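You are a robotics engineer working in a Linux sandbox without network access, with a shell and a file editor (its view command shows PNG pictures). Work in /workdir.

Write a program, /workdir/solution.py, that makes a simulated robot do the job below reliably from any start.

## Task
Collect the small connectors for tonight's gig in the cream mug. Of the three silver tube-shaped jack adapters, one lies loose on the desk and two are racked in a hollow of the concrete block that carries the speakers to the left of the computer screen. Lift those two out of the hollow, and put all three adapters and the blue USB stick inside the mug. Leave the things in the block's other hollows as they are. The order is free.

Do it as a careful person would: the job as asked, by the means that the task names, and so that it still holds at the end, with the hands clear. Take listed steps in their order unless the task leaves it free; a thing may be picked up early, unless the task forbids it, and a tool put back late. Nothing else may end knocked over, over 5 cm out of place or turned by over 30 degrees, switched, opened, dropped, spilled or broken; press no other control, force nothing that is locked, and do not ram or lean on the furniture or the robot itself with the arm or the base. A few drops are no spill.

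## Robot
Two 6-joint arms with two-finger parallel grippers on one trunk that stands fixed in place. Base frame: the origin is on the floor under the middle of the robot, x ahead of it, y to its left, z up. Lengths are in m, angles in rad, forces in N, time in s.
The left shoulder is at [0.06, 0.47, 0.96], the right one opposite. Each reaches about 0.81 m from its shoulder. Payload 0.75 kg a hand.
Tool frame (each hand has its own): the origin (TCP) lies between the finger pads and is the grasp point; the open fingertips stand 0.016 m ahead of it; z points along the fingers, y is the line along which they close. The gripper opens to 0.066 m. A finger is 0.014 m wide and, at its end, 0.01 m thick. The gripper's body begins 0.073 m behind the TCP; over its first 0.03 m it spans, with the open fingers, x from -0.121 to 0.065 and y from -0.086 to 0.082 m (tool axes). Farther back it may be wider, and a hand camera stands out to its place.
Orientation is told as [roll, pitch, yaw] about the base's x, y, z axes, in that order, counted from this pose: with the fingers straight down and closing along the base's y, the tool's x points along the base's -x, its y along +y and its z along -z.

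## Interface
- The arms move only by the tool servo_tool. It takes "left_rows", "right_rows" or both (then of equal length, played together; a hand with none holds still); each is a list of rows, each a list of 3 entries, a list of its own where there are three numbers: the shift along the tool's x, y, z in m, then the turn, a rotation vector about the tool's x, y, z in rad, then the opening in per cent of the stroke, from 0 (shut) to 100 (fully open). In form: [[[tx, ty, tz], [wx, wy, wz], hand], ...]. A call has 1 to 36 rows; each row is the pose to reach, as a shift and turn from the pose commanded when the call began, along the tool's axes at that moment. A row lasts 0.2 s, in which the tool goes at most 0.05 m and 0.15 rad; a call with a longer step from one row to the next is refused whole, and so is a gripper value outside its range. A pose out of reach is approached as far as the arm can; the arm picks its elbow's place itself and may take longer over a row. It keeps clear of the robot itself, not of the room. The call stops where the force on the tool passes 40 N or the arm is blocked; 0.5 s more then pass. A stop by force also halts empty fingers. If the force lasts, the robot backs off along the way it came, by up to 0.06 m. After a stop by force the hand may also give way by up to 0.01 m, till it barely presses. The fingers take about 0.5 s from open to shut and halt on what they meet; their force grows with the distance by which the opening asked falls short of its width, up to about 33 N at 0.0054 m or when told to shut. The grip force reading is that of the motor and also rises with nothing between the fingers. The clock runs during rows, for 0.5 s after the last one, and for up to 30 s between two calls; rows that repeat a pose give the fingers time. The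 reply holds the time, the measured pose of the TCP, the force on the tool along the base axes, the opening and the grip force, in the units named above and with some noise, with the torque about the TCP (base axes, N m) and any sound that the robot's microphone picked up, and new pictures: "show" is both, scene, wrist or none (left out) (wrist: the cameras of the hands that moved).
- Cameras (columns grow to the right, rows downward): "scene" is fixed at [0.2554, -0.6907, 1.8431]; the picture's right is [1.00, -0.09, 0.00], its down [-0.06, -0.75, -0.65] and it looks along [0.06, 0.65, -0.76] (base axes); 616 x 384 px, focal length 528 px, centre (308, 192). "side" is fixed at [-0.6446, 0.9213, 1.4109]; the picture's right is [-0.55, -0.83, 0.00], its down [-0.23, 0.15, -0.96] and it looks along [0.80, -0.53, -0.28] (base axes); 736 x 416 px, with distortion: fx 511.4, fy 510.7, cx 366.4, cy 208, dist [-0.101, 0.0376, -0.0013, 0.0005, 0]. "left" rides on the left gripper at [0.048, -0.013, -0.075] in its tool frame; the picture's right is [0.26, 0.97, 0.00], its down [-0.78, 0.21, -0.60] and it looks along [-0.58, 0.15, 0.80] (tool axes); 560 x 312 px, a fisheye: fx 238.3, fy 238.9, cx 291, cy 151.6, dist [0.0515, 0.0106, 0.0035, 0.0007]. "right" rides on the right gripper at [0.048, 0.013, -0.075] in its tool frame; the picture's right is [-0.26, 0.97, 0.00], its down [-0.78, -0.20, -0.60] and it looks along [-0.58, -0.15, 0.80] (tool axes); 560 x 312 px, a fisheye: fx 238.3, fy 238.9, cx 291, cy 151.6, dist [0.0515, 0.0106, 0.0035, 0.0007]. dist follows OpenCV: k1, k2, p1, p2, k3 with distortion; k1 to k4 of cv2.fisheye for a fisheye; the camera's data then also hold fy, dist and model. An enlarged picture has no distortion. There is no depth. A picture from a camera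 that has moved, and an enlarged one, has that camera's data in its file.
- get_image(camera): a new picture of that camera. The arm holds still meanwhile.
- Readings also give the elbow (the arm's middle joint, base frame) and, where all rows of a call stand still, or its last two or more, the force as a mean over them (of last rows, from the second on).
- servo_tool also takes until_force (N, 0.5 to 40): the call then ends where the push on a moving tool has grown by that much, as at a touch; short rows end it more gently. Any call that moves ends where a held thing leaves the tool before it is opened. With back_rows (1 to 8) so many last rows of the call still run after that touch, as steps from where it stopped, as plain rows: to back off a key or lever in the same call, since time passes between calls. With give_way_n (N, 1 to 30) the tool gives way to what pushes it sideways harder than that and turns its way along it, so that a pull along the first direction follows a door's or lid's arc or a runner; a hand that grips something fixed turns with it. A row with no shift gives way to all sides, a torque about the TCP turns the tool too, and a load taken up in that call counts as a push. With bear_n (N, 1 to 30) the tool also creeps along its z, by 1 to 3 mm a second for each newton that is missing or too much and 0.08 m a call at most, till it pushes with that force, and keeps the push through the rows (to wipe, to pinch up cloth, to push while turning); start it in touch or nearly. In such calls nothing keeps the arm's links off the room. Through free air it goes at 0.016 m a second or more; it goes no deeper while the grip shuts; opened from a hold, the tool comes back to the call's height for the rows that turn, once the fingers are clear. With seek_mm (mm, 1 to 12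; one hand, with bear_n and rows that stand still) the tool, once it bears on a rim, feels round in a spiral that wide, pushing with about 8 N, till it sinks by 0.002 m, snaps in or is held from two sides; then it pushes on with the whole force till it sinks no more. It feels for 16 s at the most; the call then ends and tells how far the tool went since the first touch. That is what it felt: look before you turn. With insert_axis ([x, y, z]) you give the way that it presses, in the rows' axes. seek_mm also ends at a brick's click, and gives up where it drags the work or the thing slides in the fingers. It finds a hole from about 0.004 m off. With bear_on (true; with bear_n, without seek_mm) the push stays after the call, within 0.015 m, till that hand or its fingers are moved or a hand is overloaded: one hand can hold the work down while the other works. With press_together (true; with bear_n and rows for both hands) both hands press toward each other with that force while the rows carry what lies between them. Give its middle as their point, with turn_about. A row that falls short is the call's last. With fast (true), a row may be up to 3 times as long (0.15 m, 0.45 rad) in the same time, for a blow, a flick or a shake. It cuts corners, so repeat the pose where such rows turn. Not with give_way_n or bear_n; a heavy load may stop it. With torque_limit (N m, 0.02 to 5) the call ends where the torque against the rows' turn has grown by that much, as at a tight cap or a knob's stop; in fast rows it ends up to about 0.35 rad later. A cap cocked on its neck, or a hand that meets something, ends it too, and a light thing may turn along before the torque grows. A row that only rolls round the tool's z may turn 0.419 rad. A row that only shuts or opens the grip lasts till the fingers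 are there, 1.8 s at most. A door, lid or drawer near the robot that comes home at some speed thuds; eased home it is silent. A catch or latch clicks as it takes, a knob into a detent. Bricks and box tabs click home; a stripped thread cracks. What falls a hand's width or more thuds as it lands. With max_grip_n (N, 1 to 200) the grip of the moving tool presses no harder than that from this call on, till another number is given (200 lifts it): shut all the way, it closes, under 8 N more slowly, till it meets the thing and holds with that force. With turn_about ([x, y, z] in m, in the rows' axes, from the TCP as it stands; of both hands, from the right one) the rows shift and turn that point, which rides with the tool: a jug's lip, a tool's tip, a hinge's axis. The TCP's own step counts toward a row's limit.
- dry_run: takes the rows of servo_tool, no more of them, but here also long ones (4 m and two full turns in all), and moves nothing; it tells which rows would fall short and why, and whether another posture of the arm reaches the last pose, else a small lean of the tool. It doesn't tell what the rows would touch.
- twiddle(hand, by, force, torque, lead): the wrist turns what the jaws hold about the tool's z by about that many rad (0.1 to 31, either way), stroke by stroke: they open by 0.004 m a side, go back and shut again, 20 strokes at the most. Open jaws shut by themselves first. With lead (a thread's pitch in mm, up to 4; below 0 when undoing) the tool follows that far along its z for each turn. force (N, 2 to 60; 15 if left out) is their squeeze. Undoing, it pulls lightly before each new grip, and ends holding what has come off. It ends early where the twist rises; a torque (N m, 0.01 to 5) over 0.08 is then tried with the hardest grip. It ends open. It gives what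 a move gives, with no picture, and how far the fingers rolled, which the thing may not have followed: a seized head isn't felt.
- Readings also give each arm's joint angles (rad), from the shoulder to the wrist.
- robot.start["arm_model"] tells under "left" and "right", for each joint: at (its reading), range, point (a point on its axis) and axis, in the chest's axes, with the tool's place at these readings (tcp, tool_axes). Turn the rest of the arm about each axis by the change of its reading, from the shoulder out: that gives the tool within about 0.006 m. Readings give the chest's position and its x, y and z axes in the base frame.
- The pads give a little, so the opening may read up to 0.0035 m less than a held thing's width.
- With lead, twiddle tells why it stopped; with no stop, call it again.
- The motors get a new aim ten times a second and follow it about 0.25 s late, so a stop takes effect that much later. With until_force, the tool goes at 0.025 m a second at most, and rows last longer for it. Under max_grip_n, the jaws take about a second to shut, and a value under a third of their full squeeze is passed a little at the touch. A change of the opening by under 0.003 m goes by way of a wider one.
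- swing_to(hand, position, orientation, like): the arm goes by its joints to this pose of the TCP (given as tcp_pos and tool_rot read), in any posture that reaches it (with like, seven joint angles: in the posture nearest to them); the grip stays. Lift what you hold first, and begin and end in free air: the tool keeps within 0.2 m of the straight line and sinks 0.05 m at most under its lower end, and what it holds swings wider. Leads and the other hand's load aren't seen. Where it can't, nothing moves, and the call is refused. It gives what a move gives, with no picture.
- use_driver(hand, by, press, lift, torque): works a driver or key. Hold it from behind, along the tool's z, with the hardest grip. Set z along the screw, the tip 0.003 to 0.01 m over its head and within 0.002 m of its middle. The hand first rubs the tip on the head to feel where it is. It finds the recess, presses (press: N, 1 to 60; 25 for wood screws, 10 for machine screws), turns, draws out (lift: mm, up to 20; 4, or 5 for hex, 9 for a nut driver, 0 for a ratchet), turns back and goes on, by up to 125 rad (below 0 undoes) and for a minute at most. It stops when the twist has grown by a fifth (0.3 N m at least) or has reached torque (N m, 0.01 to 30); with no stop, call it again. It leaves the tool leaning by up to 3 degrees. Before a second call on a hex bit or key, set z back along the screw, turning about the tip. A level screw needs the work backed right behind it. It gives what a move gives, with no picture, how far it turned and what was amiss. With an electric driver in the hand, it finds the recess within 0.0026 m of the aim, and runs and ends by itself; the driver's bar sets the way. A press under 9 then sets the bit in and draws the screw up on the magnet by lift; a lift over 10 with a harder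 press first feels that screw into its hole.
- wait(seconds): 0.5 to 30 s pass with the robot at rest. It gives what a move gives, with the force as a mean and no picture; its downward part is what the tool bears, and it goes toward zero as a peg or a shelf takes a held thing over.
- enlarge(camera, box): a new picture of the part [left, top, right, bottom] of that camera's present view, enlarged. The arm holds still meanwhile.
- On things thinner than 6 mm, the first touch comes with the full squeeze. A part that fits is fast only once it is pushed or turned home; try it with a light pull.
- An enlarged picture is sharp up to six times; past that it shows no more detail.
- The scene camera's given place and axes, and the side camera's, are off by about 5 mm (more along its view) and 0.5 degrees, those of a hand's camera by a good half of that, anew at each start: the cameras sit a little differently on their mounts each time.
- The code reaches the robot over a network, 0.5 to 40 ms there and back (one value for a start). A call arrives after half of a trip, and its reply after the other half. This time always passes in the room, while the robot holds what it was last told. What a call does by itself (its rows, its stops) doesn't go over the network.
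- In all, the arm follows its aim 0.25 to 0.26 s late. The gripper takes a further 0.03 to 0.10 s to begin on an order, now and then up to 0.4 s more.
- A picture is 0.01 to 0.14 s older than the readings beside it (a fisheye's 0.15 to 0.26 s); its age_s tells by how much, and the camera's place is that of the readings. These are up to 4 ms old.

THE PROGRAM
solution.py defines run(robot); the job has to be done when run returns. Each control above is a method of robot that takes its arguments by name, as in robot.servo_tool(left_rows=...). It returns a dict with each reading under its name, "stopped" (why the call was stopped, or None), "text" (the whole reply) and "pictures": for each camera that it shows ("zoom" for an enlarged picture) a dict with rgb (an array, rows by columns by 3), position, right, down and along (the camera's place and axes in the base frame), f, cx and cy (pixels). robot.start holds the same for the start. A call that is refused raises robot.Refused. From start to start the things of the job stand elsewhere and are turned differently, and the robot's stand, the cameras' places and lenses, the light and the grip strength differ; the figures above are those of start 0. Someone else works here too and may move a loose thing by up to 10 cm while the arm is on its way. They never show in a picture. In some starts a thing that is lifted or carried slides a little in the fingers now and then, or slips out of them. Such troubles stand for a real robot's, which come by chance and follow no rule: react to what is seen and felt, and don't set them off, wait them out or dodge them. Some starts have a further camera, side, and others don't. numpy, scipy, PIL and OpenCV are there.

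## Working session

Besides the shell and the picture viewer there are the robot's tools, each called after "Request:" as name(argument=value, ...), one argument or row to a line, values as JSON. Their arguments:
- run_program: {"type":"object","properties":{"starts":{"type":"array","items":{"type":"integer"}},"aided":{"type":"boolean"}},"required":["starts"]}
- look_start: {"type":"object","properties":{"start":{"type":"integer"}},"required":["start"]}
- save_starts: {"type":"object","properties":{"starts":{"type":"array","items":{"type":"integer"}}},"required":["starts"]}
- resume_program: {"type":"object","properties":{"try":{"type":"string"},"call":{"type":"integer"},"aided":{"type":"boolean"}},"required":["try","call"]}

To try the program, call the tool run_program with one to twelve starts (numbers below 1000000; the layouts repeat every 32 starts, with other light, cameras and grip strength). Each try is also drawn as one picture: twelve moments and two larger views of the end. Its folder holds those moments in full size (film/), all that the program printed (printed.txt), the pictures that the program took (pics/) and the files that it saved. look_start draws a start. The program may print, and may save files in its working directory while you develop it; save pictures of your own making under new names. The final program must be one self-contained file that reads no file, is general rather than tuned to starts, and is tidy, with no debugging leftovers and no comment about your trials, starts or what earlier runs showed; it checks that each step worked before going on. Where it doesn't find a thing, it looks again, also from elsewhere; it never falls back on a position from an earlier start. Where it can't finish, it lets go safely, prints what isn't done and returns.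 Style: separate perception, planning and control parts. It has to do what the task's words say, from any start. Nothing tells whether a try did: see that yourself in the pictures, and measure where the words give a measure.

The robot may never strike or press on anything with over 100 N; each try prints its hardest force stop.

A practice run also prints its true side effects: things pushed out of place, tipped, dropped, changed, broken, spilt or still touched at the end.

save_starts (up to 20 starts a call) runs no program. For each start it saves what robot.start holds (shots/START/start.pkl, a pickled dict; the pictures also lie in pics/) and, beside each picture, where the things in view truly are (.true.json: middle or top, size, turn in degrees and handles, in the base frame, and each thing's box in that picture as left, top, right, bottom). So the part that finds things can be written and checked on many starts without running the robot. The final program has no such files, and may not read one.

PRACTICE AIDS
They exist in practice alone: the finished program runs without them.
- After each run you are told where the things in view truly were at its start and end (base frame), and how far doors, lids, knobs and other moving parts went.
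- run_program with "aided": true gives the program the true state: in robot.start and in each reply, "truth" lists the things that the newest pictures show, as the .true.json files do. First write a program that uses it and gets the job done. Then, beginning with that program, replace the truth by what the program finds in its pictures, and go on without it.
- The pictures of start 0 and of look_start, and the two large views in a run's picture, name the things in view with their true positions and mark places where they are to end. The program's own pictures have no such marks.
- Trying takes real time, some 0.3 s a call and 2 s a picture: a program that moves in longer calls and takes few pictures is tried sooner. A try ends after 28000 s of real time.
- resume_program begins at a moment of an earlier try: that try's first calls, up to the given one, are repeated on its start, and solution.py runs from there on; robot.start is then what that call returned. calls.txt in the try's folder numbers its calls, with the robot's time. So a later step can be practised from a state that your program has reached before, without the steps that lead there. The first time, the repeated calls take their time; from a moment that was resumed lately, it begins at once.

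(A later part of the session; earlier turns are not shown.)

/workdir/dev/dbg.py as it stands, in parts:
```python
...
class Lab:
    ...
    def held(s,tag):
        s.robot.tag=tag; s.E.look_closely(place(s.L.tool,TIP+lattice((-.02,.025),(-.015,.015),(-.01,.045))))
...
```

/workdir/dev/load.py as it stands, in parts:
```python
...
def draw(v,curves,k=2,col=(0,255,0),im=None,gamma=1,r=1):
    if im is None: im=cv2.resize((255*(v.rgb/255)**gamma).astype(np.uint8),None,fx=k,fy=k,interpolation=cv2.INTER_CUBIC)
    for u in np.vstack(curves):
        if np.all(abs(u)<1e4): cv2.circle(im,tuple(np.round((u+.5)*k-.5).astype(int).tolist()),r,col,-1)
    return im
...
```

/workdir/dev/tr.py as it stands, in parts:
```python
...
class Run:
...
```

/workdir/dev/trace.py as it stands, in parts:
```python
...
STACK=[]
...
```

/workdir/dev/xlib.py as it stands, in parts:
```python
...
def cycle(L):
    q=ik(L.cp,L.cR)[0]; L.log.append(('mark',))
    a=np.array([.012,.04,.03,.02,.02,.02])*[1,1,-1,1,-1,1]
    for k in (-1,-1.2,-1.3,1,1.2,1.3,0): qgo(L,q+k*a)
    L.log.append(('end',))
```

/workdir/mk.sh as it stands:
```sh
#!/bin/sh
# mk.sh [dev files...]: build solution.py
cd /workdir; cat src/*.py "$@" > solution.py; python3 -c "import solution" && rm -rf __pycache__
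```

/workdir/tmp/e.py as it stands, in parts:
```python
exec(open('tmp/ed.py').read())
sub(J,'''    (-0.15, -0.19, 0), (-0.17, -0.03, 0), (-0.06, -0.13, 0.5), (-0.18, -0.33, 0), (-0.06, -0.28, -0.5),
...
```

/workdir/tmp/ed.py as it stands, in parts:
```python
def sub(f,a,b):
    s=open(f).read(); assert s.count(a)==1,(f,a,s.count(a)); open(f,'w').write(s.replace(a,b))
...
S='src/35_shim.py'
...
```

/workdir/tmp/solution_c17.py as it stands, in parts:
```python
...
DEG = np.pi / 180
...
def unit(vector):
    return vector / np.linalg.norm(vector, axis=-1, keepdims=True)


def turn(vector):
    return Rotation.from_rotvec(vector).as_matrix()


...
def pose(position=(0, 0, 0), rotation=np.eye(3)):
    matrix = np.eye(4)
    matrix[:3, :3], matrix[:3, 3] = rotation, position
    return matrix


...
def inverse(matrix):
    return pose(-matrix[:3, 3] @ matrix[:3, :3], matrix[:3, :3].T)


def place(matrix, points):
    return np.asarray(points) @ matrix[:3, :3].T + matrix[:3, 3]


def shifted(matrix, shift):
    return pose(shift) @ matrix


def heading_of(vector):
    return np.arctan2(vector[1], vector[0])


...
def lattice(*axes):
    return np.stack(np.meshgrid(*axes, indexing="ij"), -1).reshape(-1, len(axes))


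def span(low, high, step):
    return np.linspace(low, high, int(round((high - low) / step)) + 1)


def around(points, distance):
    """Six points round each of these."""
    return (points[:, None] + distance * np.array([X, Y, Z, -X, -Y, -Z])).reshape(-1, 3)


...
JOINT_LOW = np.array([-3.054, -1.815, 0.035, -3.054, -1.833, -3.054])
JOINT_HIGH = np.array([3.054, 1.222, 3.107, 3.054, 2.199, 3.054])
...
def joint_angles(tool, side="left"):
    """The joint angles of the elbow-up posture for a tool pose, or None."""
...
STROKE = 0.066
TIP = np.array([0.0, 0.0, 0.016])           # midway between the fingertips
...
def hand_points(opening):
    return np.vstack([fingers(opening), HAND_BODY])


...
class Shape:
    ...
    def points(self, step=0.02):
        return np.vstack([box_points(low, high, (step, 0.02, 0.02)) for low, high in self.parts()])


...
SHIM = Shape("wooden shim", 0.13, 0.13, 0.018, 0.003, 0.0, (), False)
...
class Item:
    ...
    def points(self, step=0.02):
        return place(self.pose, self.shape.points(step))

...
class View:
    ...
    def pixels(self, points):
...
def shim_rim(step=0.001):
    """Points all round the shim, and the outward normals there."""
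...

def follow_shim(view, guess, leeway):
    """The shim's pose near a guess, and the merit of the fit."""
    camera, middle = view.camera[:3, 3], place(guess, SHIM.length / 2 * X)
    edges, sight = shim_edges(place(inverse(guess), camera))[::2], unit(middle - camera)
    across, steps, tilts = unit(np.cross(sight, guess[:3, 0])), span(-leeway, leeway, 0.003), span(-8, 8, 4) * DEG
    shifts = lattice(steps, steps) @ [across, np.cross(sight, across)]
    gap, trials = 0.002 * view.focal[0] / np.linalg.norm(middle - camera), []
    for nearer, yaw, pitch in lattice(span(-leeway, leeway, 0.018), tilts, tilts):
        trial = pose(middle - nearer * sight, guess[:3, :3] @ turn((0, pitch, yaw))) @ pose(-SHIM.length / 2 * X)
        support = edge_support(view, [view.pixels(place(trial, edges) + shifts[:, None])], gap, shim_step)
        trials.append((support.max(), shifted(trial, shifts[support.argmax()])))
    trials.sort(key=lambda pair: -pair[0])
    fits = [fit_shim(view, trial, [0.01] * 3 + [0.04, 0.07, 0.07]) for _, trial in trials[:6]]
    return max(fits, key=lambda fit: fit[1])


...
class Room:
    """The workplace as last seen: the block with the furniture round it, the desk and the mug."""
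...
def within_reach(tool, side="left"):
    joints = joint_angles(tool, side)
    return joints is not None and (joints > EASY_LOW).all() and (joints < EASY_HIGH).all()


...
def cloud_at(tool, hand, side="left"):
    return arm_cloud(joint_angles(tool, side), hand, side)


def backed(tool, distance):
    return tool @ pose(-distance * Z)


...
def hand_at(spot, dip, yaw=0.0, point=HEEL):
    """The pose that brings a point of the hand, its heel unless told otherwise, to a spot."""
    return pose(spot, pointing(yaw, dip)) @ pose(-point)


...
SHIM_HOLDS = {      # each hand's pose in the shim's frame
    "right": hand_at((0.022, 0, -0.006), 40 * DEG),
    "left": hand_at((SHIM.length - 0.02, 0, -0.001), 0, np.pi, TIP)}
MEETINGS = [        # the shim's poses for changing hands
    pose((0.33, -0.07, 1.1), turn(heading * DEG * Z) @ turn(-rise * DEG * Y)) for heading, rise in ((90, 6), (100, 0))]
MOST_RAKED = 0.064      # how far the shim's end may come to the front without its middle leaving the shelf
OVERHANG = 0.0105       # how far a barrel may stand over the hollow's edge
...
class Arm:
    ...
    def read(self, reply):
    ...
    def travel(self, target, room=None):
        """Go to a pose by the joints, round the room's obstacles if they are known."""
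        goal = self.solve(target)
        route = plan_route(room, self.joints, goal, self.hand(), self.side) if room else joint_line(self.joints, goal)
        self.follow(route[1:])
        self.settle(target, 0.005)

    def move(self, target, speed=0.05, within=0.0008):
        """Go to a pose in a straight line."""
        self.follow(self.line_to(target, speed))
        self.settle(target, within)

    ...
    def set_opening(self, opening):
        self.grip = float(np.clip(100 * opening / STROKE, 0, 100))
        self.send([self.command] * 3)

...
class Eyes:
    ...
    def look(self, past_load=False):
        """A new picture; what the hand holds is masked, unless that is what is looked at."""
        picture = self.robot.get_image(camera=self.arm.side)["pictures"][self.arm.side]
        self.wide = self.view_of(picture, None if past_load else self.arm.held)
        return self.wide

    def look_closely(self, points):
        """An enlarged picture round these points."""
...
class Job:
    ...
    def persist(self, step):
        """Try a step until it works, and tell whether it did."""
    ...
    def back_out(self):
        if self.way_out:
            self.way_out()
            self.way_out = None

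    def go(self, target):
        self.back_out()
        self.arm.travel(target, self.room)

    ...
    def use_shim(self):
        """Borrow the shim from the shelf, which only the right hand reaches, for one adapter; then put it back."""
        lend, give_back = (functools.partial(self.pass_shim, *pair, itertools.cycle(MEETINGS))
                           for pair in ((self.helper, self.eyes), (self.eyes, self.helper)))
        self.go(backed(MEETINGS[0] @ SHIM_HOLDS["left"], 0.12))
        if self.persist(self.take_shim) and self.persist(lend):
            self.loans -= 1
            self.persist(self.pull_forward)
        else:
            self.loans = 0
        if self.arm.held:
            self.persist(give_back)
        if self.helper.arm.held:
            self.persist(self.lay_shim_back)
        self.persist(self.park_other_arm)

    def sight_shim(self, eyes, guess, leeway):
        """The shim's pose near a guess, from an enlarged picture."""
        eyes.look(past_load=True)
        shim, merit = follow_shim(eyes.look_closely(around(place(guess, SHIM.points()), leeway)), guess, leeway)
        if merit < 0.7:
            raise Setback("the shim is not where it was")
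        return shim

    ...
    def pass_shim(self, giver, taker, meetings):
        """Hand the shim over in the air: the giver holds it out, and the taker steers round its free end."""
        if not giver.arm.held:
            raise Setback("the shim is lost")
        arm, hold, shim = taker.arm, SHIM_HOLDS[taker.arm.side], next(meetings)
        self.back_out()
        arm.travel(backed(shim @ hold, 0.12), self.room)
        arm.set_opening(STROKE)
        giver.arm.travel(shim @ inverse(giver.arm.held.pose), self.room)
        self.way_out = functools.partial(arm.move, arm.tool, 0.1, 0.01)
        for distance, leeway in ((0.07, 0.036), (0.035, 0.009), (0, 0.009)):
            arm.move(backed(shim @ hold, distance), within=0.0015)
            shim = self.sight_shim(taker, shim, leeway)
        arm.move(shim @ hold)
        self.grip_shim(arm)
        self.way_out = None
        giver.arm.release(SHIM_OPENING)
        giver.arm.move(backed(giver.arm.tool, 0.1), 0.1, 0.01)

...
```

```bash
cd /workdir; cat src/50_control.py; cat tmp/ghosts.py
```

```text
# =============================================================================
# Control
# =============================================================================

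ROW_TIME = 0.2
EMPTY = 0.003       # shut fingers that read less than this hold nothing


class Arm:
    """One arm, steered by its joints so that their sag and friction can be made up for.

    A driven joint stops short of its command by its sag and by its friction band.
    Both come from a model of the load, with a part that is learnt while moving.
    """

    SETTLED = np.array([0.0012, 0.0015, 0.002, 0.004, 0.003, 0.006])
    MOST_LEARNT = np.array([0.02, 0.008])

    def __init__(self, robot, side):
        self.robot, self.side = robot, side
        self.learnt = np.zeros((6, 2))
        self.doubt = np.tile(np.diag([0.005, 0.002]) ** 2, (6, 1, 1))
        self.held = None
        self.read(robot.start)
        self.grip = 100.0 * min(self.opening / STROKE, 1.0)
        self.synchronise()

    def read(self, reply):
        angles = reply[self.side + "_tool_rot"]
        self.tool = pose(reply[self.side + "_tcp_pos"], Rotation.from_euler("xyz", angles).as_matrix() @ FINGERS_DOWN)
        self.joint_readings = reply[self.side + "_joint angles"]
        self.joints = joint_angles(self.tool, self.side)
        if self.joints is None:
            self.joints = np.delete(self.joint_readings, 2)
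        self.opening = reply[self.side + "_opening"]

    def hand(self):
        """Points of the hand and of what it holds, in the tool frame."""
        return np.vstack([hand_points(self.opening)] + ([self.held.points()] if self.held else []))

    def synchronise(self):
        """Command the pose that the hand has, so that the command is known exactly."""
        self.driven = np.zeros(6)
        self.command = self.command_for(self.joints, 0)
        angles = Rotation.from_matrix(self.command[:3, :3] @ FINGERS_DOWN).as_euler("xyz")
        with contextlib.suppress(self.robot.Refused):
            self.read(self.robot.swing_to(hand=self.side, position=self.command[:3, 3].tolist(),
                                          orientation=angles.tolist(), like=list(self.joint_readings)))

    def command_for(self, joints, driven):
        """The pose to command so that joints driven one way (or 0: at rest) come to these angles."""
        _, wrist, tool = arm_points(joints, self.side)
        lever = np.hypot(*((wrist + tool[:3, 3]) / 2 - SHOULDER[self.side])[:2])
        sag = self.learnt[:, 0] + [0, 0.008 - 0.068 * lever, -0.006, 0, 0, 0]
        band = self.learnt[:, 1] + [0.002, 0.003 + 0.033 * lever, 0.006, 0.003, 0.003, 0.002]
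        return tool_pose(joints + sag + driven * band, self.side)

    def learn(self, short, distance):
        """Update each driven joint's sag and band from how far it fell short (a Kalman step)."""
        self.doubt[:, 0, 0] += (0.0005 + 0.015 * min(distance, 0.5)) ** 2
        for joint in np.flatnonzero(self.driven):
            effect = np.array([1, self.driven[joint]])
            gain = self.doubt[joint] @ effect / (effect @ self.doubt[joint] @ effect + 0.002 ** 2)
            self.learnt[joint] = np.clip(self.learnt[joint] + gain * short[joint], -self.MOST_LEARNT, self.MOST_LEARNT)
            self.doubt[joint] += np.diag([0, 0.0003 ** 2]) - np.outer(gain, effect @ self.doubt[joint])

    def send(self, commands):
        """Play tool poses as rows."""
        for first in range(0, len(commands), 36):
            part = commands[first:first + 36]
            steps = [inverse(self.command) @ command for command in part]
            rows = [[step[:3, 3].tolist(), turn_vector(step[:3, :3]).tolist(), self.grip] for step in steps]
            reply = self.robot.servo_tool(**{self.side + "_rows": rows})
            self.command = part[-1]
            self.read(reply)
            halted = reply["stopped"] or "out of reach" in reply["text"]
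            if halted:
                self.synchronise()
            if self.held and self.opening < EMPTY:
                lost, self.held = self.held, None
                raise Setback(f"the {lost.shape.name} has slipped out of the fingers")
            if halted:
                raise Setback(reply["stopped"] or "a pose is out of reach")

    def follow(self, path, free=True):
        """Drive through joint angles.

        A free move, one without a touch, is learnt from and ends with the joints eased
        into the middle of their friction bands, where they do not creep.
        """
        start = reached = self.joints
        commands = [self.command]
        for joints in path:
            change = joints - reached
            self.driven = np.where(np.abs(change) > self.SETTLED, np.sign(change), self.driven)
            if len(commands) == 1:
                commands.append(self.command_for(start, self.driven))
            reached = np.where(change * self.driven > 0, joints, reached)
            commands.append(self.command_for(reached, self.driven))
        commands += [commands[-1]] * 2
        if free:
            commands.append(self.command_for(reached, 0))
        self.send(in_rows(commands))
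        if free:
            self.learn(reached - self.joints, np.abs(reached - start).max())
            self.driven = np.zeros(6)

    def settle(self, target, within):
        """Correct what is left of a move, unless something is in the way."""
        goal, learnt, misses = self.solve(target), self.learnt.copy(), []
        for _ in range(4):
            miss = inverse(self.tool) @ target
            misses.append(max(np.linalg.norm(place(miss, TIP) - TIP), np.linalg.norm(turn_vector(miss[:3, :3])) / 20))
            if misses[-1] < within:
                return
            if len(misses) > 2 and misses[-1] > 0.7 * misses[-3]:
                self.learnt = learnt
                return
            self.follow([goal])

    def solve(self, target):
        joints = joint_angles(target, self.side)
        if joints is None or (joints < JOINT_LOW).any() or (joints > JOINT_HIGH).any():
            raise Setback("a pose is out of reach")
        return joints

    def travel(self, target, room=None):
        """Go to a pose by the joints, round the room's obstacles if they are known."""
        goal = self.solve(target)
        route = plan_route(room, self.joints, goal, self.hand(), self.side) if room else joint_line(self.joints, goal)
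        self.follow(route[1:])
        self.settle(target, 0.005)

    def move(self, target, speed=0.05, within=0.0008):
        """Go to a pose in a straight line."""
        self.follow(self.line_to(target, speed))
        self.settle(target, within)

    def press(self, target, speed=0.015):
        """Go towards a pose in a straight line, as far as the soft joints push."""
        self.follow(self.line_to(target, speed), free=False)

    def bear_down(self, way=np.zeros(3)):
        """Press on what the hand stands on, and slide some way over it."""
        start = shifted(self.tool, -0.008 * Z)
        self.follow([self.solve(step) for step in straight_line(start, shifted(start, way), 0.005, first=True)], False)

    def line_to(self, target, speed):
        path = np.array([self.solve(step) for step in straight_line(self.tool, target, speed * ROW_TIME)])
        if np.abs(np.diff(path, axis=0, prepend=[self.joints])).max() > 0.8:
            raise Setback("the wrist would have to flip")
        return path

    def touch_down(self, farthest, way=-Z):
        """Go down some way in small steps until the hand is held up; gives the level of the touch."""
        start, hand, levels = self.tool, self.hand(), []
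        for depth in np.arange(0.003, farthest, 0.003):
            goal = shifted(start, -depth * way / way[2])
            self.press(goal)
            levels.append(lowest(self.tool, hand))
            if len(levels) > 2 and levels[-1] - lowest(goal, hand) > 0.0035 and np.ptp(levels[-3:]) < 0.0016:
                return levels[-1]
        raise Setback("the fingers met nothing")

    def set_opening(self, opening):
        self.grip = float(np.clip(100 * opening / STROKE, 0, 100))
        self.send([self.command] * 3)

    def feels_something(self):
        """Shut the fingers and tell whether something is between them."""
        self.set_opening(0)
        return self.opening > EMPTY

    def release(self, opening):
        self.held = None
        self.set_opening(opening)


def in_rows(poses):
    """The poses after the first, with more between them where a step is too long for one row."""
    return [step for start, end in zip(poses, poses[1:]) for step in straight_line(start, end, 0.045, 0.14)]


class Eyes:
    """The camera on an arm's hand."""

    def __init__(self, robot, arm):
        self.robot, self.arm = robot, arm
        self.mount = np.eye(4)
        self.wide = None

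    def view_of(self, picture, load):
        return View(picture, self.arm.tool, self.arm.opening, self.mount, load)

    def look(self, past_load=False):
        """A new picture; what the hand holds is masked, unless that is what is looked at."""
        picture = self.robot.get_image(camera=self.arm.side)["pictures"][self.arm.side]
        self.wide = self.view_of(picture, None if past_load else self.arm.held)
        return self.wide

    def look_closely(self, points):
        """An enlarged picture round these points."""
        size = self.wide.size
        pixels = self.wide.pixels(place(self.wide.hand @ inverse(self.arm.tool), points))
        half = np.clip(np.ptp(pixels, axis=0).max() / 2, size[0] / 12, size.min() / 2)
        middle = np.clip((pixels.min(0) + pixels.max(0)) / 2, half, size - half)
        box = [int(edge) for edge in np.r_[middle - half, middle + half]]
        return self.view_of(self.robot.enlarge(camera=self.arm.side, box=box)["pictures"]["zoom"], self.wide.held)
exec(open('/workdir/dev/raw.py').read())
out=[]
def judge(name,v,z,R,truths,spot):
    # the candidate that this zoom was taken for
    if not hasattr(v,'cands'): v.cands=[(m,g) for m,g in find_connectors(v,ADAPTER,spot,.2,.0015,count=5) if m>.15]
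    if not v.cands: return
    m,g=min(v.cands,key=lambda c:np.linalg.norm(z.pixels(c[1].middle())-z.size/2))
    if not z.inside(z.pixels(g.middle())): return
    foot=g.middle()-ADAPTER.height/2*Z
    try:
        m2,f=find_connectors(z,ADAPTER,foot,.012,.001)[0]
        m3,_=find_again(z,ADAPTER,f.middle()-ADAPTER.height/2*Z,.006,heading_of(f.pose[:3,0]))
    except Setback: return
    true=any(np.linalg.norm(f.middle()[:2]-t[:2])<.035 for t in truths)
    print(name,'TRUE ' if true else 'ghost','%.2f %.2f %.2f'%(m,m2,m3),(place(inverse(R.frame),f.middle())[:2]*1e3).round(),'furn %.0f'%(R.from_furniture(f.points()).min()*1e3),flush=True)
def spot_of(v,R):
    c=v.camera[:3,3]; d=v.hand[:3,:3]@FREE_SIGHT; return c+d*(R.desk-c[2])/d[2]
for run,truth,lo in (('081_start385',[np.array([.612,.171])],183),('078_start368',[np.array([.467,.496])],143)):
    r=Raw(run); ids=sorted(r.files); B,_=find_block(r[ids[3]]); R=Room(B)
    for i in ids[6:14]:
        if not r[i].zoom:
            b,m=follow_block(r[i],R.block)
            if m>.7: R.block=b
    R.mug=find_mug(r[ids[5]],R.spot(-.15,-.19),.2,.04)[0]; n=0
    for i in ids:
        if i<lo or n>14: continue
        w=r[i]
        if not w.zoom: v=w
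        elif v.camera[2,2]<-.5: judge(f'{run} {i}',v,w,R,truth,spot_of(v,R)); n+=1
for d in sorted(glob.glob('/workdir/runs/0[4-8]*/data.pkl'),reverse=True):
    name=d.split('/')[-2]
    try: r=Run(name); r[0]
    except Exception: continue
    if not any(p['truth'] for p in r.pics): continue
    for i,p in enumerate(r.pics):
        if p['tag'] not in('search','') or p['block'] is None or p['mug'] is None: continue
        w=r[i]
        if p.get('model')=='fisheye': v=w
        else:
            R=Room(p['block'],p['mug']); T=[np.array(t['centre']) for t in p['truth'] if t['name']=='jack adapter' and t['centre'][2]<.83]
            U=[np.array(t['centre']) for t in p['truth'] if t['name']=='usb stick']
            if U and np.linalg.norm(w.pixels(U[0])-w.size/2)<.2*w.size[0]: continue
            if v.camera[2,2]<-.3: judge(f'{name} {i}',v,w,R,T,spot_of(v,R))
```

```bash
cd /workdir; cat tmp/ed.py; cat dev/tr.py | head -60; python - <<'E'
exec(open('tmp/ed.py').read())
sub(S,'''def follow_shim(view, guess, leeway):
    """The shim's pose near a guess, and the merit of the fit."""''','''def follow_shim(view, guess, leeway, droop=8 * DEG):
    """The shim's pose near a guess, whose slope may be off by droop, and the merit of the fit."""''')
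sub(S,'''    across, steps, tilts = unit(np.cross(sight, guess[:3, 0])), span(-leeway, leeway, 0.003), span(-8, 8, 4) * DEG
''','''    across, steps = unit(np.cross(sight, guess[:3, 0])), span(-leeway, leeway, 0.003)
''')
sub(S,'''lattice(span(-leeway, leeway, 0.018), tilts, tilts):''','''lattice(span(-leeway, leeway, 0.018), span(-8, 8, 4) * DEG, span(-droop, droop, 4 * DEG)):''')
E
./mk.sh dev/trace.py; cat > tmp/an082b.py <<'E'
exec(open('dev/tr.py').read())
T=[]
for run in ('082_start383','082_start382','082_start300'):
    r=Run(run); ids=[i for i,p in enumerate(r.pics) if p['tag']=='lab' and p.get('model')!='fisheye']
    row=[]
    G=MEETINGS[0]@pose(.022*X,turn(8*DEG*Y))@pose(-.022*X)
    for i in ids[::2]:
      for j in (i,i-1):
        v=r[j]; t=time.process_time(); S,m=follow_shim(v,G,.051,24*DEG)
        tr=[x for x in v.p['truth'] if x['name']=='wooden shim']
        print(run,j,'%.2f'%m,(place(S,.065*X)*1e3).round(),'h%.1f p%.1f r%.1f'%(heading_of(S[:3,0])/DEG,np.arcsin(S[2,0])/DEG,np.arcsin(S[2,1])/DEG),tr and (np.round(np.array(tr[0]['centre'])*1e3),tr[0]['yaw'],tr[0]['tilt']),'%.1fs'%(time.process_time()-t))
        im=draw(v,[v.pixels(place(S,shim_rim(.006)[0]))],1 if j==i else 2,gamma=.8)
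        if j!=i: im=im[:,248:248+624]
        row.append(cv2.resize(im,(300,300),interpolation=cv2.INTER_AREA)[::-1,::-1])
    T+=[np.hstack(row[0::2]),np.hstack(row[1::2])]
cv2.imwrite('tmp/z.png',cv2.resize(np.vstack(T),None,fx=.7,fy=.7,interpolation=cv2.INTER_AREA)[...,::-1])
E
python tmp/an082b.py
```

```text
def sub(f,a,b):
    s=open(f).read(); assert s.count(a)==1,(f,a,s.count(a)); open(f,'w').write(s.replace(a,b))
J='src/60_job.py'; P='src/40_planning.py'; C='src/50_control.py'; D='src/30_desk.py'; G='src/10_geometry.py'; B='src/25_block.py'; V='src/20_camera.py'; T='dev/trace.py'
import re
S='src/35_shim.py'
def resub(f,a,b):
    s=open(f).read(); s2,n=re.subn(a,lambda m:b,s,flags=re.S); assert n==1,(a,n); open(f,'w').write(s2)
exec(open('/workdir/dev/load.py').read())
SHAPES={True:STICK,False:ADAPTER,**{x.name:x for x in(STICK,ADAPTER,SHIM)}}
class Run:
    def __init__(s,run):
        s.dir=sorted(glob.glob(f'/workdir/runs/{run}*'))[0]; d=pickle.load(open(s.dir+'/data.pkl','rb')); s.pics=d['pics']; s.log=d['log']
    def __getitem__(s,i):
        p=s.pics[i]; h=p['held'] and Item(SHAPES[p['held'][0]],p['held'][1])
        v=View(dict(p,rgb=cv2.imdecode(p['rgb'],1)),p['hand'],p['opening'],p['mount'],h); v.p=p; v.block=p['block']; v.mug=p['mug']; return v
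    def calls(s,a,b,frame=np.eye(4),point=HEEL,side='left'):
        for i in range(a,b+1):
            n,r=s.log[i-1]
            if 'left_tcp_pos' not in r: continue
            T=inverse(frame)@readpose(r,side)
            print(i,n[:5],'t%.1f'%r['time'],(place(T,point)*1e3).round(1),hd(T),np.round(r[side+'_force']),'op %.1f g %.0f'%(r[side+'_opening']*1e3,r[side+'_gripper_force']))
def hd(T):
    z=T[:3,2]; y=T[:3,1]; h=heading_of(np.cross(y,Z)); f=np.array([np.cos(h),np.sin(h),0])
    return 'h%.0f d%.0f l%.0f'%(h/DEG,np.arctan2(-z[2],z@f)/DEG,np.arcsin(y[2])/DEG)
082_start383 15 0.53 [ 330.  -47. 1067.] h87.6 p-21.0 r-0.9 (array([ 326.,  -15., 1094.]), -87.0, 1) 10.9s
082_start383 14 0.69 [ 327.   17. 1040.] h90.3 p-22.0 r-0.4 (array([ 326.,  -15., 1094.]), -87.0, 1) 11.0s
082_start383 19 0.87 [ 292.  -31. 1067.] h89.1 p-4.9 r-0.7 (array([ 326.,  -17., 1088.]), -87.0, 9) 10.6s
082_start383 18 0.90 [ 292.  -35. 1067.] h89.4 p-3.0 r-0.1 (array([ 326.,  -17., 1088.]), -87.0, 9) 10.2s
082_start383 23 0.55 [ 329.  -46. 1068.] h83.2 p-21.3 r-1.9 (array([ 339.,  -14., 1118.]), -87.0, 9) 10.5s
082_start383 22 0.57 [ 332.    2. 1048.] h84.7 p-21.4 r-0.9 (array([ 339.,  -14., 1118.]), -87.0, 9) 12.0s
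082_start383 27 0.70 [ 320.  -34. 1060.] h86.4 p-22.4 r-1.5 (array([ 311.,  -19., 1065.]), -87.0, 9) 10.6s
082_start383 26 0.87 [ 325.  -35. 1060.] h94.5 p-22.4 r1.1 (array([ 311.,  -19., 1065.]), -87.0, 9) 9.5s
082_start383 31 1.00 [ 295.  -31. 1065.] h86.9 p-16.1 r-2.1 (array([ 329.,  -20., 1085.]), -88.0, 19) 9.6s
082_start383 30 0.84 [ 294.  -44. 1069.] h86.9 p-13.6 r-0.7 (array([ 329.,  -20., 1085.]), -88.0, 19) 11.7s
082_start382 23 0.76 [ 324.  -12. 1082.] h98.2 p0.2 r0.0 (array([ 323.,  -18., 1087.]), -82.0, 2) 10.2s
082_start382 22 0.59 [ 331.  -46. 1073.] h93.8 p-20.0 r0.1 (array([ 323.,  -18., 1087.]), -82.0, 2) 11.9s
082_start382 27 0.91 [ 326.  -16. 1079.] h97.3 p-9.6 r-0.1 (array([ 324.,  -19., 1083.]), -83.0, 10) 10.0s
082_start382 26 0.91 [ 326.  -18. 1081.] h97.1 p-9.3 r0.2 (array([ 324.,  -19., 1083.]), -83.0, 10) 9.8s
082_start382 31 0.92 [ 337.   -7. 1108.] h98.3 p7.6 r-0.5 (array([ 335.,  -14., 1115.]), -82.0, 10) 9.2s
082_start382 30 0.80 [ 347.  -73. 1088.] h96.6 p-25.1 r2.2 (array([ 335.,  -14., 1115.]), -82.0, 10) 11.5s
082_start382 35 0.83 [ 289.  -50. 1094.] h78.3 p-25.9 r-5.7 (array([ 309.,  -22., 1060.]), -83.0, 10) 10.2s
082_start382 34 0.90 [ 311.  -16. 1057.] h96.9 p-10.6 r1.5 (array([ 309.,  -22., 1060.]), -83.0, 10) 10.6s
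082_start382 39 0.90 [ 329.  -17. 1075.] h96.1 p-19.7 r0.9 (array([ 328.,  -24., 1081.]), -84.0, 20) 10.2s
082_start382 38 0.96 [ 322.  -44. 1103.] h86.8 p-29.0 r-1.0 (array([ 328.,  -24., 1081.]), -84.0, 20) 11.4s
082_start300 19 0.72 [ 358.  -18. 1076.] h98.7 p-23.7 r2.5 (array([ 330.,   -7., 1105.]), -88.0, 2) 10.6s
082_start300 18 0.79 [ 359.  -34. 1084.] h97.9 p-23.2 r1.8 (array([ 330.,   -7., 1105.]), -88.0, 2) 11.6s
082_start300 23 0.76 [ 363.   15. 1039.] h99.0 p-21.4 r0.8 (array([ 328.,  -11., 1094.]), -88.0, 9) 10.9s
082_start300 22 0.82 [ 351.    2. 1098.] h96.7 p-11.1 r0.8 (array([ 328.,  -11., 1094.]), -88.0, 9) 11.3s
082_start300 27 0.70 [ 364.   16. 1040.] h97.8 p-21.4 r0.6 (array([ 345.,   -8., 1135.]), -88.0, 10) 11.1s
082_start300 26 0.86 [ 379.  -29. 1058.] h99.8 p-21.7 r0.2 (array([ 345.,   -8., 1135.]), -88.0, 10) 11.7s
082_start300 31 0.60 [ 377.  -66. 1099.] h99.7 p-26.5 r2.5 (array([ 315.,  -10., 1071.]), -88.0, 13) 11.0s
082_start300 30 0.92 [ 342.  -11. 1083.] h96.3 p-12.9 r0.4 (array([ 315.,  -10., 1071.]), -88.0, 13) 11.4s
082_start300 35 0.97 [ 350.   -4. 1092.] h96.7 p-24.0 r0.7 (array([ 326.,  -15., 1086.]), -87.0, 23) 10.2s
082_start300 34 0.86 [ 349.    1. 1090.] h96.6 p-25.0 r1.1 (array([ 326.,  -15., 1086.]), -87.0, 23) 11.2s
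```

View /workdir/tmp/z.png

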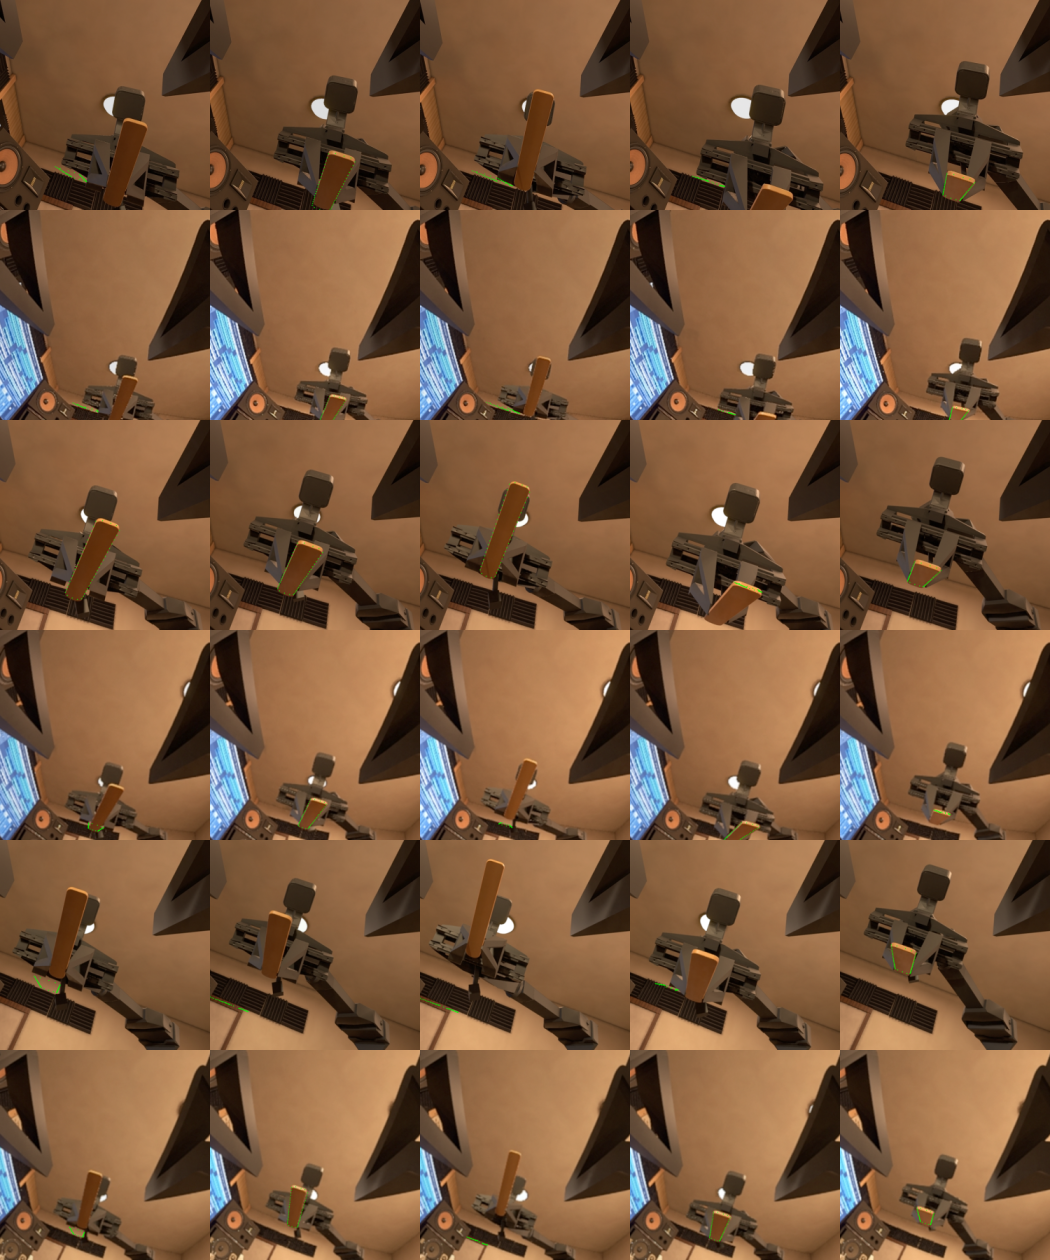

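```bash
cd /workdir; cat > tmp/a.py <<'E'
exec(open('dev/tr.py').read())
r=Run('082_start383'); v=r[15]; R=Room(v.p['block']); print('desk',R.desk)
def ok(T,side): 
    j=joint_angles(T,side)
    return j is not None and (j>JOINT_LOW+.1).all() and (j<JOINT_HIGH-.1).all() and within_reach(T,side)
LK=hand_at((SHIM.length+0.03,0,-0.11),0,np.pi,TIP)
for z in (1.1,1.14,1.18):
  for h,rise in ((90,6),(100,0),(100,6),(90,12),(100,12)):
    M=pose((0.33,-0.07,z),turn(h*DEG*Z)@turn(-rise*DEG*Y))
    out=[]
    for droop in (-10,0,10,20,30):
        n=0
        for off in lattice((-.03,.03),(-.02,.02),(-.035,.02)):
            S=shifted(M@pose(.022*X,turn(droop*DEG*Y))@pose(-.022*X),off)
            n+=all(ok(backed(S@SHIM_HOLDS['left'],d),'left') for d in (0,.07))
        out.append(n)
    out2=[]
    for droop in (-20,-10,0,10,20):
        n=0
        for off in lattice((-.03,.03),(-.02,.02),(-.035,.02)):
            S=shifted(M@pose(.11*X,turn(-droop*DEG*Y))@pose(-.11*X),off)
            n+=all(ok(backed(S@SHIM_HOLDS['right'],d),'right') for d in (0,.07))
        out2.append(n)
    L=M@LK
    print(z,h,rise,out,out2,'look',ok(L,'left'),joint_angles(L).round(2),'low %.3f'%cloud_at(L,hand_points(STROKE))[:,2].min(),'R',ok(M@SHIM_HOLDS['right'],'right'),ok(backed(M@SHIM_HOLDS['right'],.12),'right'))
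E
python tmp/a.py; wc -l tmp/ghosts.txt
```

```text
desk 0.8299391800129732
1.1 90 6 [8, 8, 8, 8, 8] [7, 8, 8, 8, 8] look True [ 0.52  0.15  2.23  1.89  1.14 -2.42] low 0.950 R True True
1.1 100 0 [8, 8, 8, 6, 2] [4, 8, 8, 8, 8] look True [ 0.69  0.17  2.42  2.36  1.16 -2.76] low 0.924 R True True
1.1 100 6 [8, 8, 8, 8, 4] [7, 8, 8, 8, 8] look True [ 0.67  0.02  2.42  2.22  0.98 -2.6 ] low 0.950 R True True
1.1 90 12 [8, 8, 8, 8, 8] [8, 8, 8, 8, 8] look True [ 0.51  0.05  2.19  1.72  1.05 -2.23] low 0.979 R True True
1.1 100 12 [8, 8, 8, 8, 6] [8, 8, 8, 8, 8] look True [ 0.66 -0.11  2.38  2.01  0.82 -2.36] low 0.979 R True True
1.14 90 6 [8, 8, 8, 8, 8] [5, 8, 8, 8, 8] look True [ 0.52  0.06  2.19  1.83  1.1  -2.27] low 0.990 R True True
1.14 100 0 [8, 8, 8, 8, 6] [2, 6, 8, 8, 8] look True [ 0.69  0.04  2.39  2.3   1.05 -2.63] low 0.964 R True True
1.14 100 6 [8, 8, 8, 8, 6] [4, 8, 8, 8, 8] look True [ 0.67 -0.1   2.37  2.12  0.88 -2.43] low 0.990 R True True
1.14 90 12 [8, 8, 8, 8, 8] [7, 8, 8, 8, 8] look True [ 0.51 -0.03  2.13  1.64  1.03 -2.06] low 1.019 R True True
1.14 100 12 [8, 8, 8, 8, 8] [6, 8, 8, 8, 8] look True [ 0.66 -0.2   2.32  1.86  0.76 -2.15] low 1.019 R True True
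1.18 90 6 [8, 8, 8, 8, 8] [2, 7, 8, 8, 8] look True [ 0.52 -0.02  2.12  1.75  1.07 -2.12] low 1.030 R True True
1.18 100 0 [8, 8, 8, 8, 6] [0, 3, 7, 8, 8] look True [ 0.69 -0.07  2.35  2.22  0.95 -2.49] low 1.004 R True True
1.18 100 6 [8, 8, 8, 8, 8] [1, 6, 8, 8, 8] look True [ 0.67 -0.19  2.3   1.99  0.81 -2.24] low 1.030 R True True
1.18 90 12 [8, 8, 8, 8, 8] [5, 8, 8, 8, 8] look True [ 0.51 -0.09  2.05  1.56  1.03 -1.9 ] low 1.059 R True True
1.18 100 12 [8, 8, 8, 8, 8] [3, 7, 8, 8, 8] look True [ 0.66 -0.27  2.23  1.7   0.73 -1.93] low 1.059 R True True
89 tmp/ghosts.txt
```

```bash
cd /workdir; python - <<'E'
exec(open('tmp/ed.py').read())
sub(P,'''MEETINGS = [        # the shim's poses for changing hands
    pose((0.33, -0.07, 1.1), turn(heading * DEG * Z) @ turn(-rise * DEG * Y)) for heading, rise in ((90, 6), (100, 0))]
''','''SHIM_LOOKS = {      # and where it takes its first look from when it is handed the shim
    "right": backed(SHIM_HOLDS["right"], 0.1),
    "left": hand_at((SHIM.length + 0.03, 0, -0.11), 0, np.pi, TIP)}
MEETINGS = [        # the shim's poses for changing hands
    pose((0.33, -0.07, 1.11), turn(way * DEG * Z) @ turn(-rise * DEG * Y)) for way, rise in ((90, 8), (100, 12))]
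''')
sub(J,'''        if self.persist(self.take_shim) and self.persist(lend):
            self.loans -= 1
            self.persist(self.pull_forward)
        else:
            self.loans = 0
''','''        self.loans = self.loans - 1 if self.persist(self.take_shim) else 0
        if self.helper.arm.held and self.persist(lend):
            self.persist(self.pull_forward)
''')
sub(J,'''    def sight_shim(self, eyes, guess, leeway):
        """The shim's pose near a guess, from an enlarged picture."""
        eyes.look(past_load=True)
        shim, merit = follow_shim(eyes.look_closely(around(place(guess, SHIM.points()), leeway)), guess, leeway)
''','''    def sight_shim(self, eyes, guess, leeway, droop=8 * DEG):
        """The shim's pose near a guess, from an enlarged picture."""
        eyes.look(past_load=True)
        shim, merit = follow_shim(eyes.look_closely(around(place(guess, SHIM.points()), leeway)), guess, leeway, droop)
''')
sub(J,'''        arm.travel(backed(shim @ hold, 0.12), self.room)
        arm.set_opening(STROKE)
        giver.arm.travel(shim @ inverse(giver.arm.held.pose), self.room)
        self.way_out = functools.partial(arm.move, arm.tool, 0.1, 0.01)
        for distance, leeway in ((0.07, 0.036), (0.035, 0.009), (0, 0.009)):
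            arm.move(backed(shim @ hold, distance), within=0.0015)
''','''        arm.travel(backed(shim @ SHIM_LOOKS[arm.side], 0.04), self.room)
        arm.set_opening(STROKE)
        giver.arm.travel(shim @ inverse(giver.arm.held.pose), self.room)
        arm.move(shim @ SHIM_LOOKS[arm.side], 0.1, 0.003)
        shim = self.sight_shim(taker, shim, 0.054, 24 * DEG)
        arm.move(backed(shim @ hold, 0.11), 0.1, 0.01)
        self.way_out = functools.partial(arm.move, arm.tool, 0.1, 0.01)
        for distance, leeway in ((0.07, 0.018), (0.035, 0.009), (0, 0.009)):
            arm.move(backed(shim @ hold, distance), within=0.0015)
''')
E
cat > tmp/lab.py <<'E'
def _collect(s):
    s.go(backed(MEETINGS[0] @ SHIM_HOLDS["left"], 0.12))
    if not s.persist(s.take_shim): return
    STACK.append('lab'); s.back_out()
    M=MEETINGS[0]; s.arm.travel(backed(M@SHIM_LOOKS['left'],.04),s.room); s.arm.set_opening(STROKE)
    for droop,off in ((0,(0,0,0)),(-8,(0.015,0,.02)),(10,(-.015,0,-.02)),(20,(0,0,0))):
        S=shifted(M@pose(.022*X,turn(droop*DEG*Y))@pose(-.022*X),off)
        s.helper.arm.travel(S@inverse(s.helper.arm.held.pose),s.room)
        s.arm.move(M@SHIM_LOOKS['left'],.1,.003)
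        s.eyes.look(past_load=True); s.eyes.look_closely(around(place(M,SHIM.points()),.054))
    STACK.pop()
    s.helper.arm.held=Item(SHIM,s.helper.arm.held.pose@pose(.022*X,turn(-12*DEG*Y))@pose(-.022*X))
    lend, give_back = (functools.partial(s.pass_shim, *pair, itertools.cycle(MEETINGS)) for pair in ((s.helper, s.eyes), (s.eyes, s.helper)))
    print('lend',s.persist(lend))
    if s.arm.held: print('back',s.persist(give_back))
Job.collect=_collect
Job.tidy_up=lambda s:None
Job.stand_clear=lambda s:None
Job.locate_mug=lambda s:None
E
cat dev/trace.py; ./mk.sh dev/trace.py tmp/lab.py; cat tmp/ghosts.txt | tail -n +42
```

```text
import pickle,time as _time
np.set_printoptions(precision=3,suppress=True,linewidth=170)
def six(T): return np.r_[T[:3,3]*1e3,turn_vector(T[:3,:3])/DEG].round(1)
LOG=[]; CAP=700
def say(*a): LOG.append(('%d '%len(SPY.log))+' '.join(map(str,a)))
class Spy:
    def __init__(s,robot):
        s.r=robot; s.start=robot.start; s.Refused=robot.Refused; s.pics=[]; s.log=[]; s.rd=robot.start; s.now=[t for t in robot.start.get('truth',[]) if t['name'] in('jack adapter','usb stick','mug')]
    def __getattr__(s,name):
        f=getattr(s.r,name)
        def g(**k):
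            if len(s.log)>CAP: raise SystemExit('cap')
            r=f(**k); rest={a:b for a,b in r.items() if a not in('pictures','text')}
            if 'truth' in rest: s.now=rest['truth']=[t for t in rest['truth'] if t['name'] in('jack adapter','usb stick','mug','wooden shim','leather pick pouch')]
            s.log.append((name,rest))
            if "left_tcp_pos" in rest: s.rd=rest
            if r.get('stopped'): say('STOP',r['stopped'],r['text'][:0])
            if 'sound' in r['text'] or 'hear' in r['text']: say('SOUND',[l for l in r['text'].split('\n') if 'sound' in l or 'hear' in l])
            for c,p in (r.get('pictures') or {}).items():
                E=JOB.helper if k.get('camera')=='right' or c=='right' else JOB.eyes
                s.pics.append(dict(p,rgb=cv2.imencode('.png',np.asarray(p['rgb']))[1],call=len(s.log),truth=s.now,hand=E.arm.tool,opening=E.arm.opening,mount=E.mount,side=E.arm.side,
                   held=E.arm.held and (E.arm.held.shape.name,E.arm.held.pose),block=JOB.room and JOB.room.block,mug=JOB.room and JOB.room.mug,tag=STACK[-1] if STACK else ''))
            return r
        return g
STACK=[]
def _wrap(name,show):
    f=globals()[name]
    def g(*a,**k):
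        t=_time.process_time(); r=f(*a,**k); say(' ',name,'p%d'%(len(SPY.pics)-1),show(r,*a),'%.1fs'%(_time.process_time()-t)); return r
    globals()[name]=g
def mm(p): return (np.asarray(p)*1e3).round(1)
def hd(T):
    z=T[:3,2]; y=T[:3,1]; h=heading_of(np.cross(y,Z)); f=np.array([np.cos(h),np.sin(h),0])
    return 'h%.0f d%.0f l%.0f'%(h/DEG,np.arctan2(-z[2],z@f)/DEG,np.arcsin(y[2])/DEG)
def truth(): return ' '.join('%s%s y%d t%d'%(t['name'][0],mm(t['centre']).round().astype(int),t['yaw'],t['tilt']) for t in SPY.now)
_wrap('find_mount',lambda r,*a:(six(r[0]),round(r[1],2)))
_wrap('find_block',lambda r,*a:(six(r[0]) if r[0] is not None else None,round(r[1],2)))
_wrap('find_mug',lambda r,*a:(mm(r[0][:3,3]) if r[0] is not None else None,round(float(r[1]),2)))
_wrap('with_handle',lambda r,*a:'%.0f'%(heading_of(r[:3,0])/DEG))
_wrap('find_barrel_faces',lambda r,*a:' '.join('%.2f%s'%(m,mm(p)) for m,p in r)+' '+truth())
_wrap('find_again',lambda r,*a:'%.2f%s h%.0f'%(r[0],mm(r[1].middle()),heading_of(r[1].pose[:3,0])/DEG) if r[1] else None)
_fc=find_connectors
_wrap('find_connectors',lambda r,*a:' '.join('%.2f%s h%.0f'%(m,mm(c.middle()),heading_of(c.pose[:3,0])/DEG) for m,c in r if m>.15))
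_wrap('plan_mug_shift',lambda r,*a:r is not None and mm(r))
_wrap('plan_desk_grasp',lambda r,*a:r and '%s tip %s op %.0f gap %.0f'%(hd(r.tool),mm(place(r.tool,TIP)),r.opening*1e3,r.gap*1e3))
_wrap('plan_barrel_grasp',lambda r,*a:r and '%s heel %s op %.0f gap %.1f'%(hd(r.tool),mm(place(r.tool,HEEL)),r.opening*1e3,r.gap*1e3))
_wrap('plan_stroke',lambda r,room,held,*a:[(hd(T),mm(place(T,held.at(0))),'slope %.1f'%(np.arcsin((T@held.pose)[2,0])/DEG)) for T in r])
def hp(S): return '%s h%.1f p%.1f r%.1f'%(mm(S[:3,3]),heading_of(S[:3,0])/DEG,np.arcsin(S[2,0])/DEG,np.arcsin(S[2,1])/DEG)
_wrap('follow_shim',lambda r,*a:'%.2f'%r[1])
_wrap('find_shim',lambda r,*a:'%s %.2f'%(hp(r[0]),r[1]))
_wrap('plan_rake',lambda r,S,H:(r and '%s %.3f way %s'%(hd(r[0]),stretch(r[0]),mm(r[1])),'hold %.3f'%stretch(S@SHIM_HOLDS['right'])))
_wrap('plan_shim_grip',lambda r,S:'%s %.3f'%(hd(r),stretch(S@r)))
_wrap('plan_shim_return',lambda r,*a:hp(r))
_wrap('plan_release',lambda r,room,hand,held,*a:'%s mid %s'%(hd(r),mm(place(r,held.middle()))))
_fc2=find_connectors
def find_connectors(*a,**k): return (_fc if len(a)>5 else _fc2)(*a,**k)
def _method(cls,name,show=None):
    f=getattr(cls,name)
    def g(self,*a,**k):
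        if not show: say(name,*[x.name for x in a if isinstance(x,Shape)]); STACK.append(name)
        try: r=f(self,*a,**k)
        except Exception as e:
            if not hasattr(e,'said'): e.said=1; say('EXC in',name,repr(e))
            raise
        finally:
            if not show: STACK.pop()
        if show: say(' ',name,'p%d'%(len(SPY.pics)-1),show(self,r,*a))
        return r
    setattr(cls,name,g)
for _n in('calibrate','locate_block','fetch_racked','fetch_loose','deliver','take_barrel','take_shim','pass_shim','lay_shim_back','pull_forward','search','look_into_hollow','put_down','slide_mug'): _method(Job,_n)
_method(Job,'steer',lambda s,r,T,*a:'heel %s miss %s F %s'%(mm(place(s.in_block_frame(),HEEL)),mm(place(s.in_block_frame(),HEEL)-place(T,HEEL)),np.round(SPY.rd['left_force'])))
_method(Job,'grip',lambda s,r,*a:'op %.1f held %s %s'%(s.arm.opening*1e3,six(s.arm.held.pose),truth()))
_method(Job,'sight_mug',lambda s,r,*a:'mug %s held mid %s %s'%(mm(s.room.mug[:3,3]),mm(place(s.arm.tool,s.arm.held.middle() if s.arm.held else TIP)-s.room.mug[:3,3]),truth()))
_method(Arm,'touch_down',lambda s,r,*a:'%.1f F %s'%(r*1e3,np.round(SPY.rd[s.side+'_force'])))
_method(Job,'sight_shim',lambda s,r,e,*a:'%s | in hand %s'%(hp(r),six(inverse(r)@e.arm.tool@inverse(SHIM_HOLDS[e.arm.side]))))
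_method(Job,'sight_held_shim',lambda s,r:str(six(s.arm.held.pose)))
_method(Job,'grip_shim',lambda s,r,a:'op %.1f %s'%(a.opening*1e3,truth()))
def run(robot):
    global SPY,JOB
    SPY=Spy(robot); JOB=Job(SPY)
    try: JOB.run()
    finally:
        open('trace.txt','w').write('\n'.join(LOG)+'\n'); pickle.dump(dict(pics=SPY.pics,log=SPY.log),open('data.pkl','wb'))
        print('calls',len(SPY.log),'pics',len(SPY.pics),'cpu',round(_time.process_time()))
079_start368 39 ghost 0.26 0.04 0.20 [-106.   -1.] furn 13
079_start368 41 ghost 0.27 0.20 0.09 [-90.   6.] furn -6
079_start368 42 ghost 0.25 0.01 0.21 [ 12. -48.] furn 12
079_start368 61 ghost 0.33 0.24 0.11 [  3. -44.] furn 11
079_start368 76 ghost 0.32 0.13 0.11 [   3. -130.] furn 91
079_start368 78 ghost 0.45 0.17 0.26 [  2. -53.] furn 15
079_start368 83 ghost 0.32 0.06 0.20 [-105.   -4.] furn 13
079_start368 85 ghost 0.36 0.01 0.15 [  8. -33.] furn 2
079_start368 86 ghost 0.34 0.20 0.09 [-90.   8.] furn -7
077_start315 99 TRUE  0.78 0.68 0.64 [-165. -128.] furn 113
076_start230 79 TRUE  0.80 0.66 0.62 [-155.  -97.] furn 81
076_start230 88 ghost 0.20 0.14 -0.02 [ -85. -324.] furn 9
075_start300 81 TRUE  0.79 0.65 0.58 [-154. -139.] furn 116
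074_start300 94 TRUE  0.79 0.66 0.60 [-154. -138.] furn 116
071_start361 39 TRUE  0.81 0.65 0.60 [-153. -110.] furn 90
071_start360 37 TRUE  0.66 0.61 0.55 [-147. -117.] furn 93
071_start359 45 TRUE  0.66 0.65 0.62 [-155. -131.] furn 110
071_start359 54 ghost 0.29 0.02 0.03 [ 23. -40.] furn 25
071_start358 40 TRUE  0.59 0.61 0.55 [-167. -102.] furn 93
071_start357 37 TRUE  0.74 0.66 0.64 [-146. -128.] furn 103
071_start356 39 TRUE  0.70 0.64 0.60 [-154. -118.] furn 98
071_start355 41 TRUE  0.81 0.64 0.60 [-141. -112.] furn 86
071_start354 36 TRUE  0.75 0.69 0.60 [-155. -116.] furn 96
071_start353 38 TRUE  0.66 0.64 0.60 [-165. -106.] furn 93
071_start352 36 TRUE  0.68 0.64 0.63 [-151. -116.] furn 95
071_start352 41 TRUE  0.88 0.70 0.57 [ -82. -122.] furn 85
071_start351 38 TRUE  0.79 0.65 0.64 [-137. -105.] furn 77
071_start351 45 TRUE  0.68 0.61 0.68 [-151. -105.] furn 96
071_start351 53 TRUE  0.48 0.44 0.54 [ -17. -152.] furn 108
071_start351 55 TRUE  0.52 0.42 0.69 [ -45. -145.] furn 96
071_start351 57 TRUE  0.69 0.53 0.71 [ -26. -144.] furn 98
071_start350 36 TRUE  0.71 0.64 0.59 [-154. -122.] furn 101
071_start350 41 TRUE  0.78 0.59 0.53 [-115.  -62.] furn 25
068_start328 38 TRUE  0.68 0.62 0.56 [-149. -115.] furn 92
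068_start327 107 TRUE  0.73 0.67 0.63 [-157. -130.] furn 111
068_start326 39 TRUE  0.62 0.59 0.58 [-155. -101.] furn 84
068_start325 38 TRUE  0.78 0.67 0.62 [-148. -129.] furn 105
068_start323 39 TRUE  0.78 0.65 0.61 [-141. -114.] furn 87
068_start322 36 TRUE  0.69 0.67 0.61 [-154. -115.] furn 95
068_start320 38 TRUE  0.64 0.62 0.62 [-153. -115.] furn 95
068_start319 41 TRUE  0.87 0.64 0.64 [-138. -106.] furn 79
068_start318 80 TRUE  0.66 0.62 0.61 [-156. -121.] furn 101
068_start317 36 TRUE  0.72 0.66 0.62 [-155. -121.] furn 101
068_start317 42 TRUE  0.76 0.62 0.66 [-200.  -52.] furn 98
068_start316 41 TRUE  0.67 0.57 0.61 [-167. -122.] furn 109
068_start315 101 TRUE  0.79 0.66 0.63 [-165. -128.] furn 113
067_start337 39 TRUE  0.80 0.66 0.61 [-142. -124.] furn 97
067_start324 36 TRUE  0.67 0.64 0.58 [-153. -118.] furn 97
067_start321 88 TRUE  0.70 0.64 0.59 [-165. -104.] furn 91
067_start321 97 ghost 0.37 0.28 0.21 [ -80. -372.] furn -11
066_start329 38 TRUE  0.70 0.66 0.57 [-154. -111.] furn 92
```

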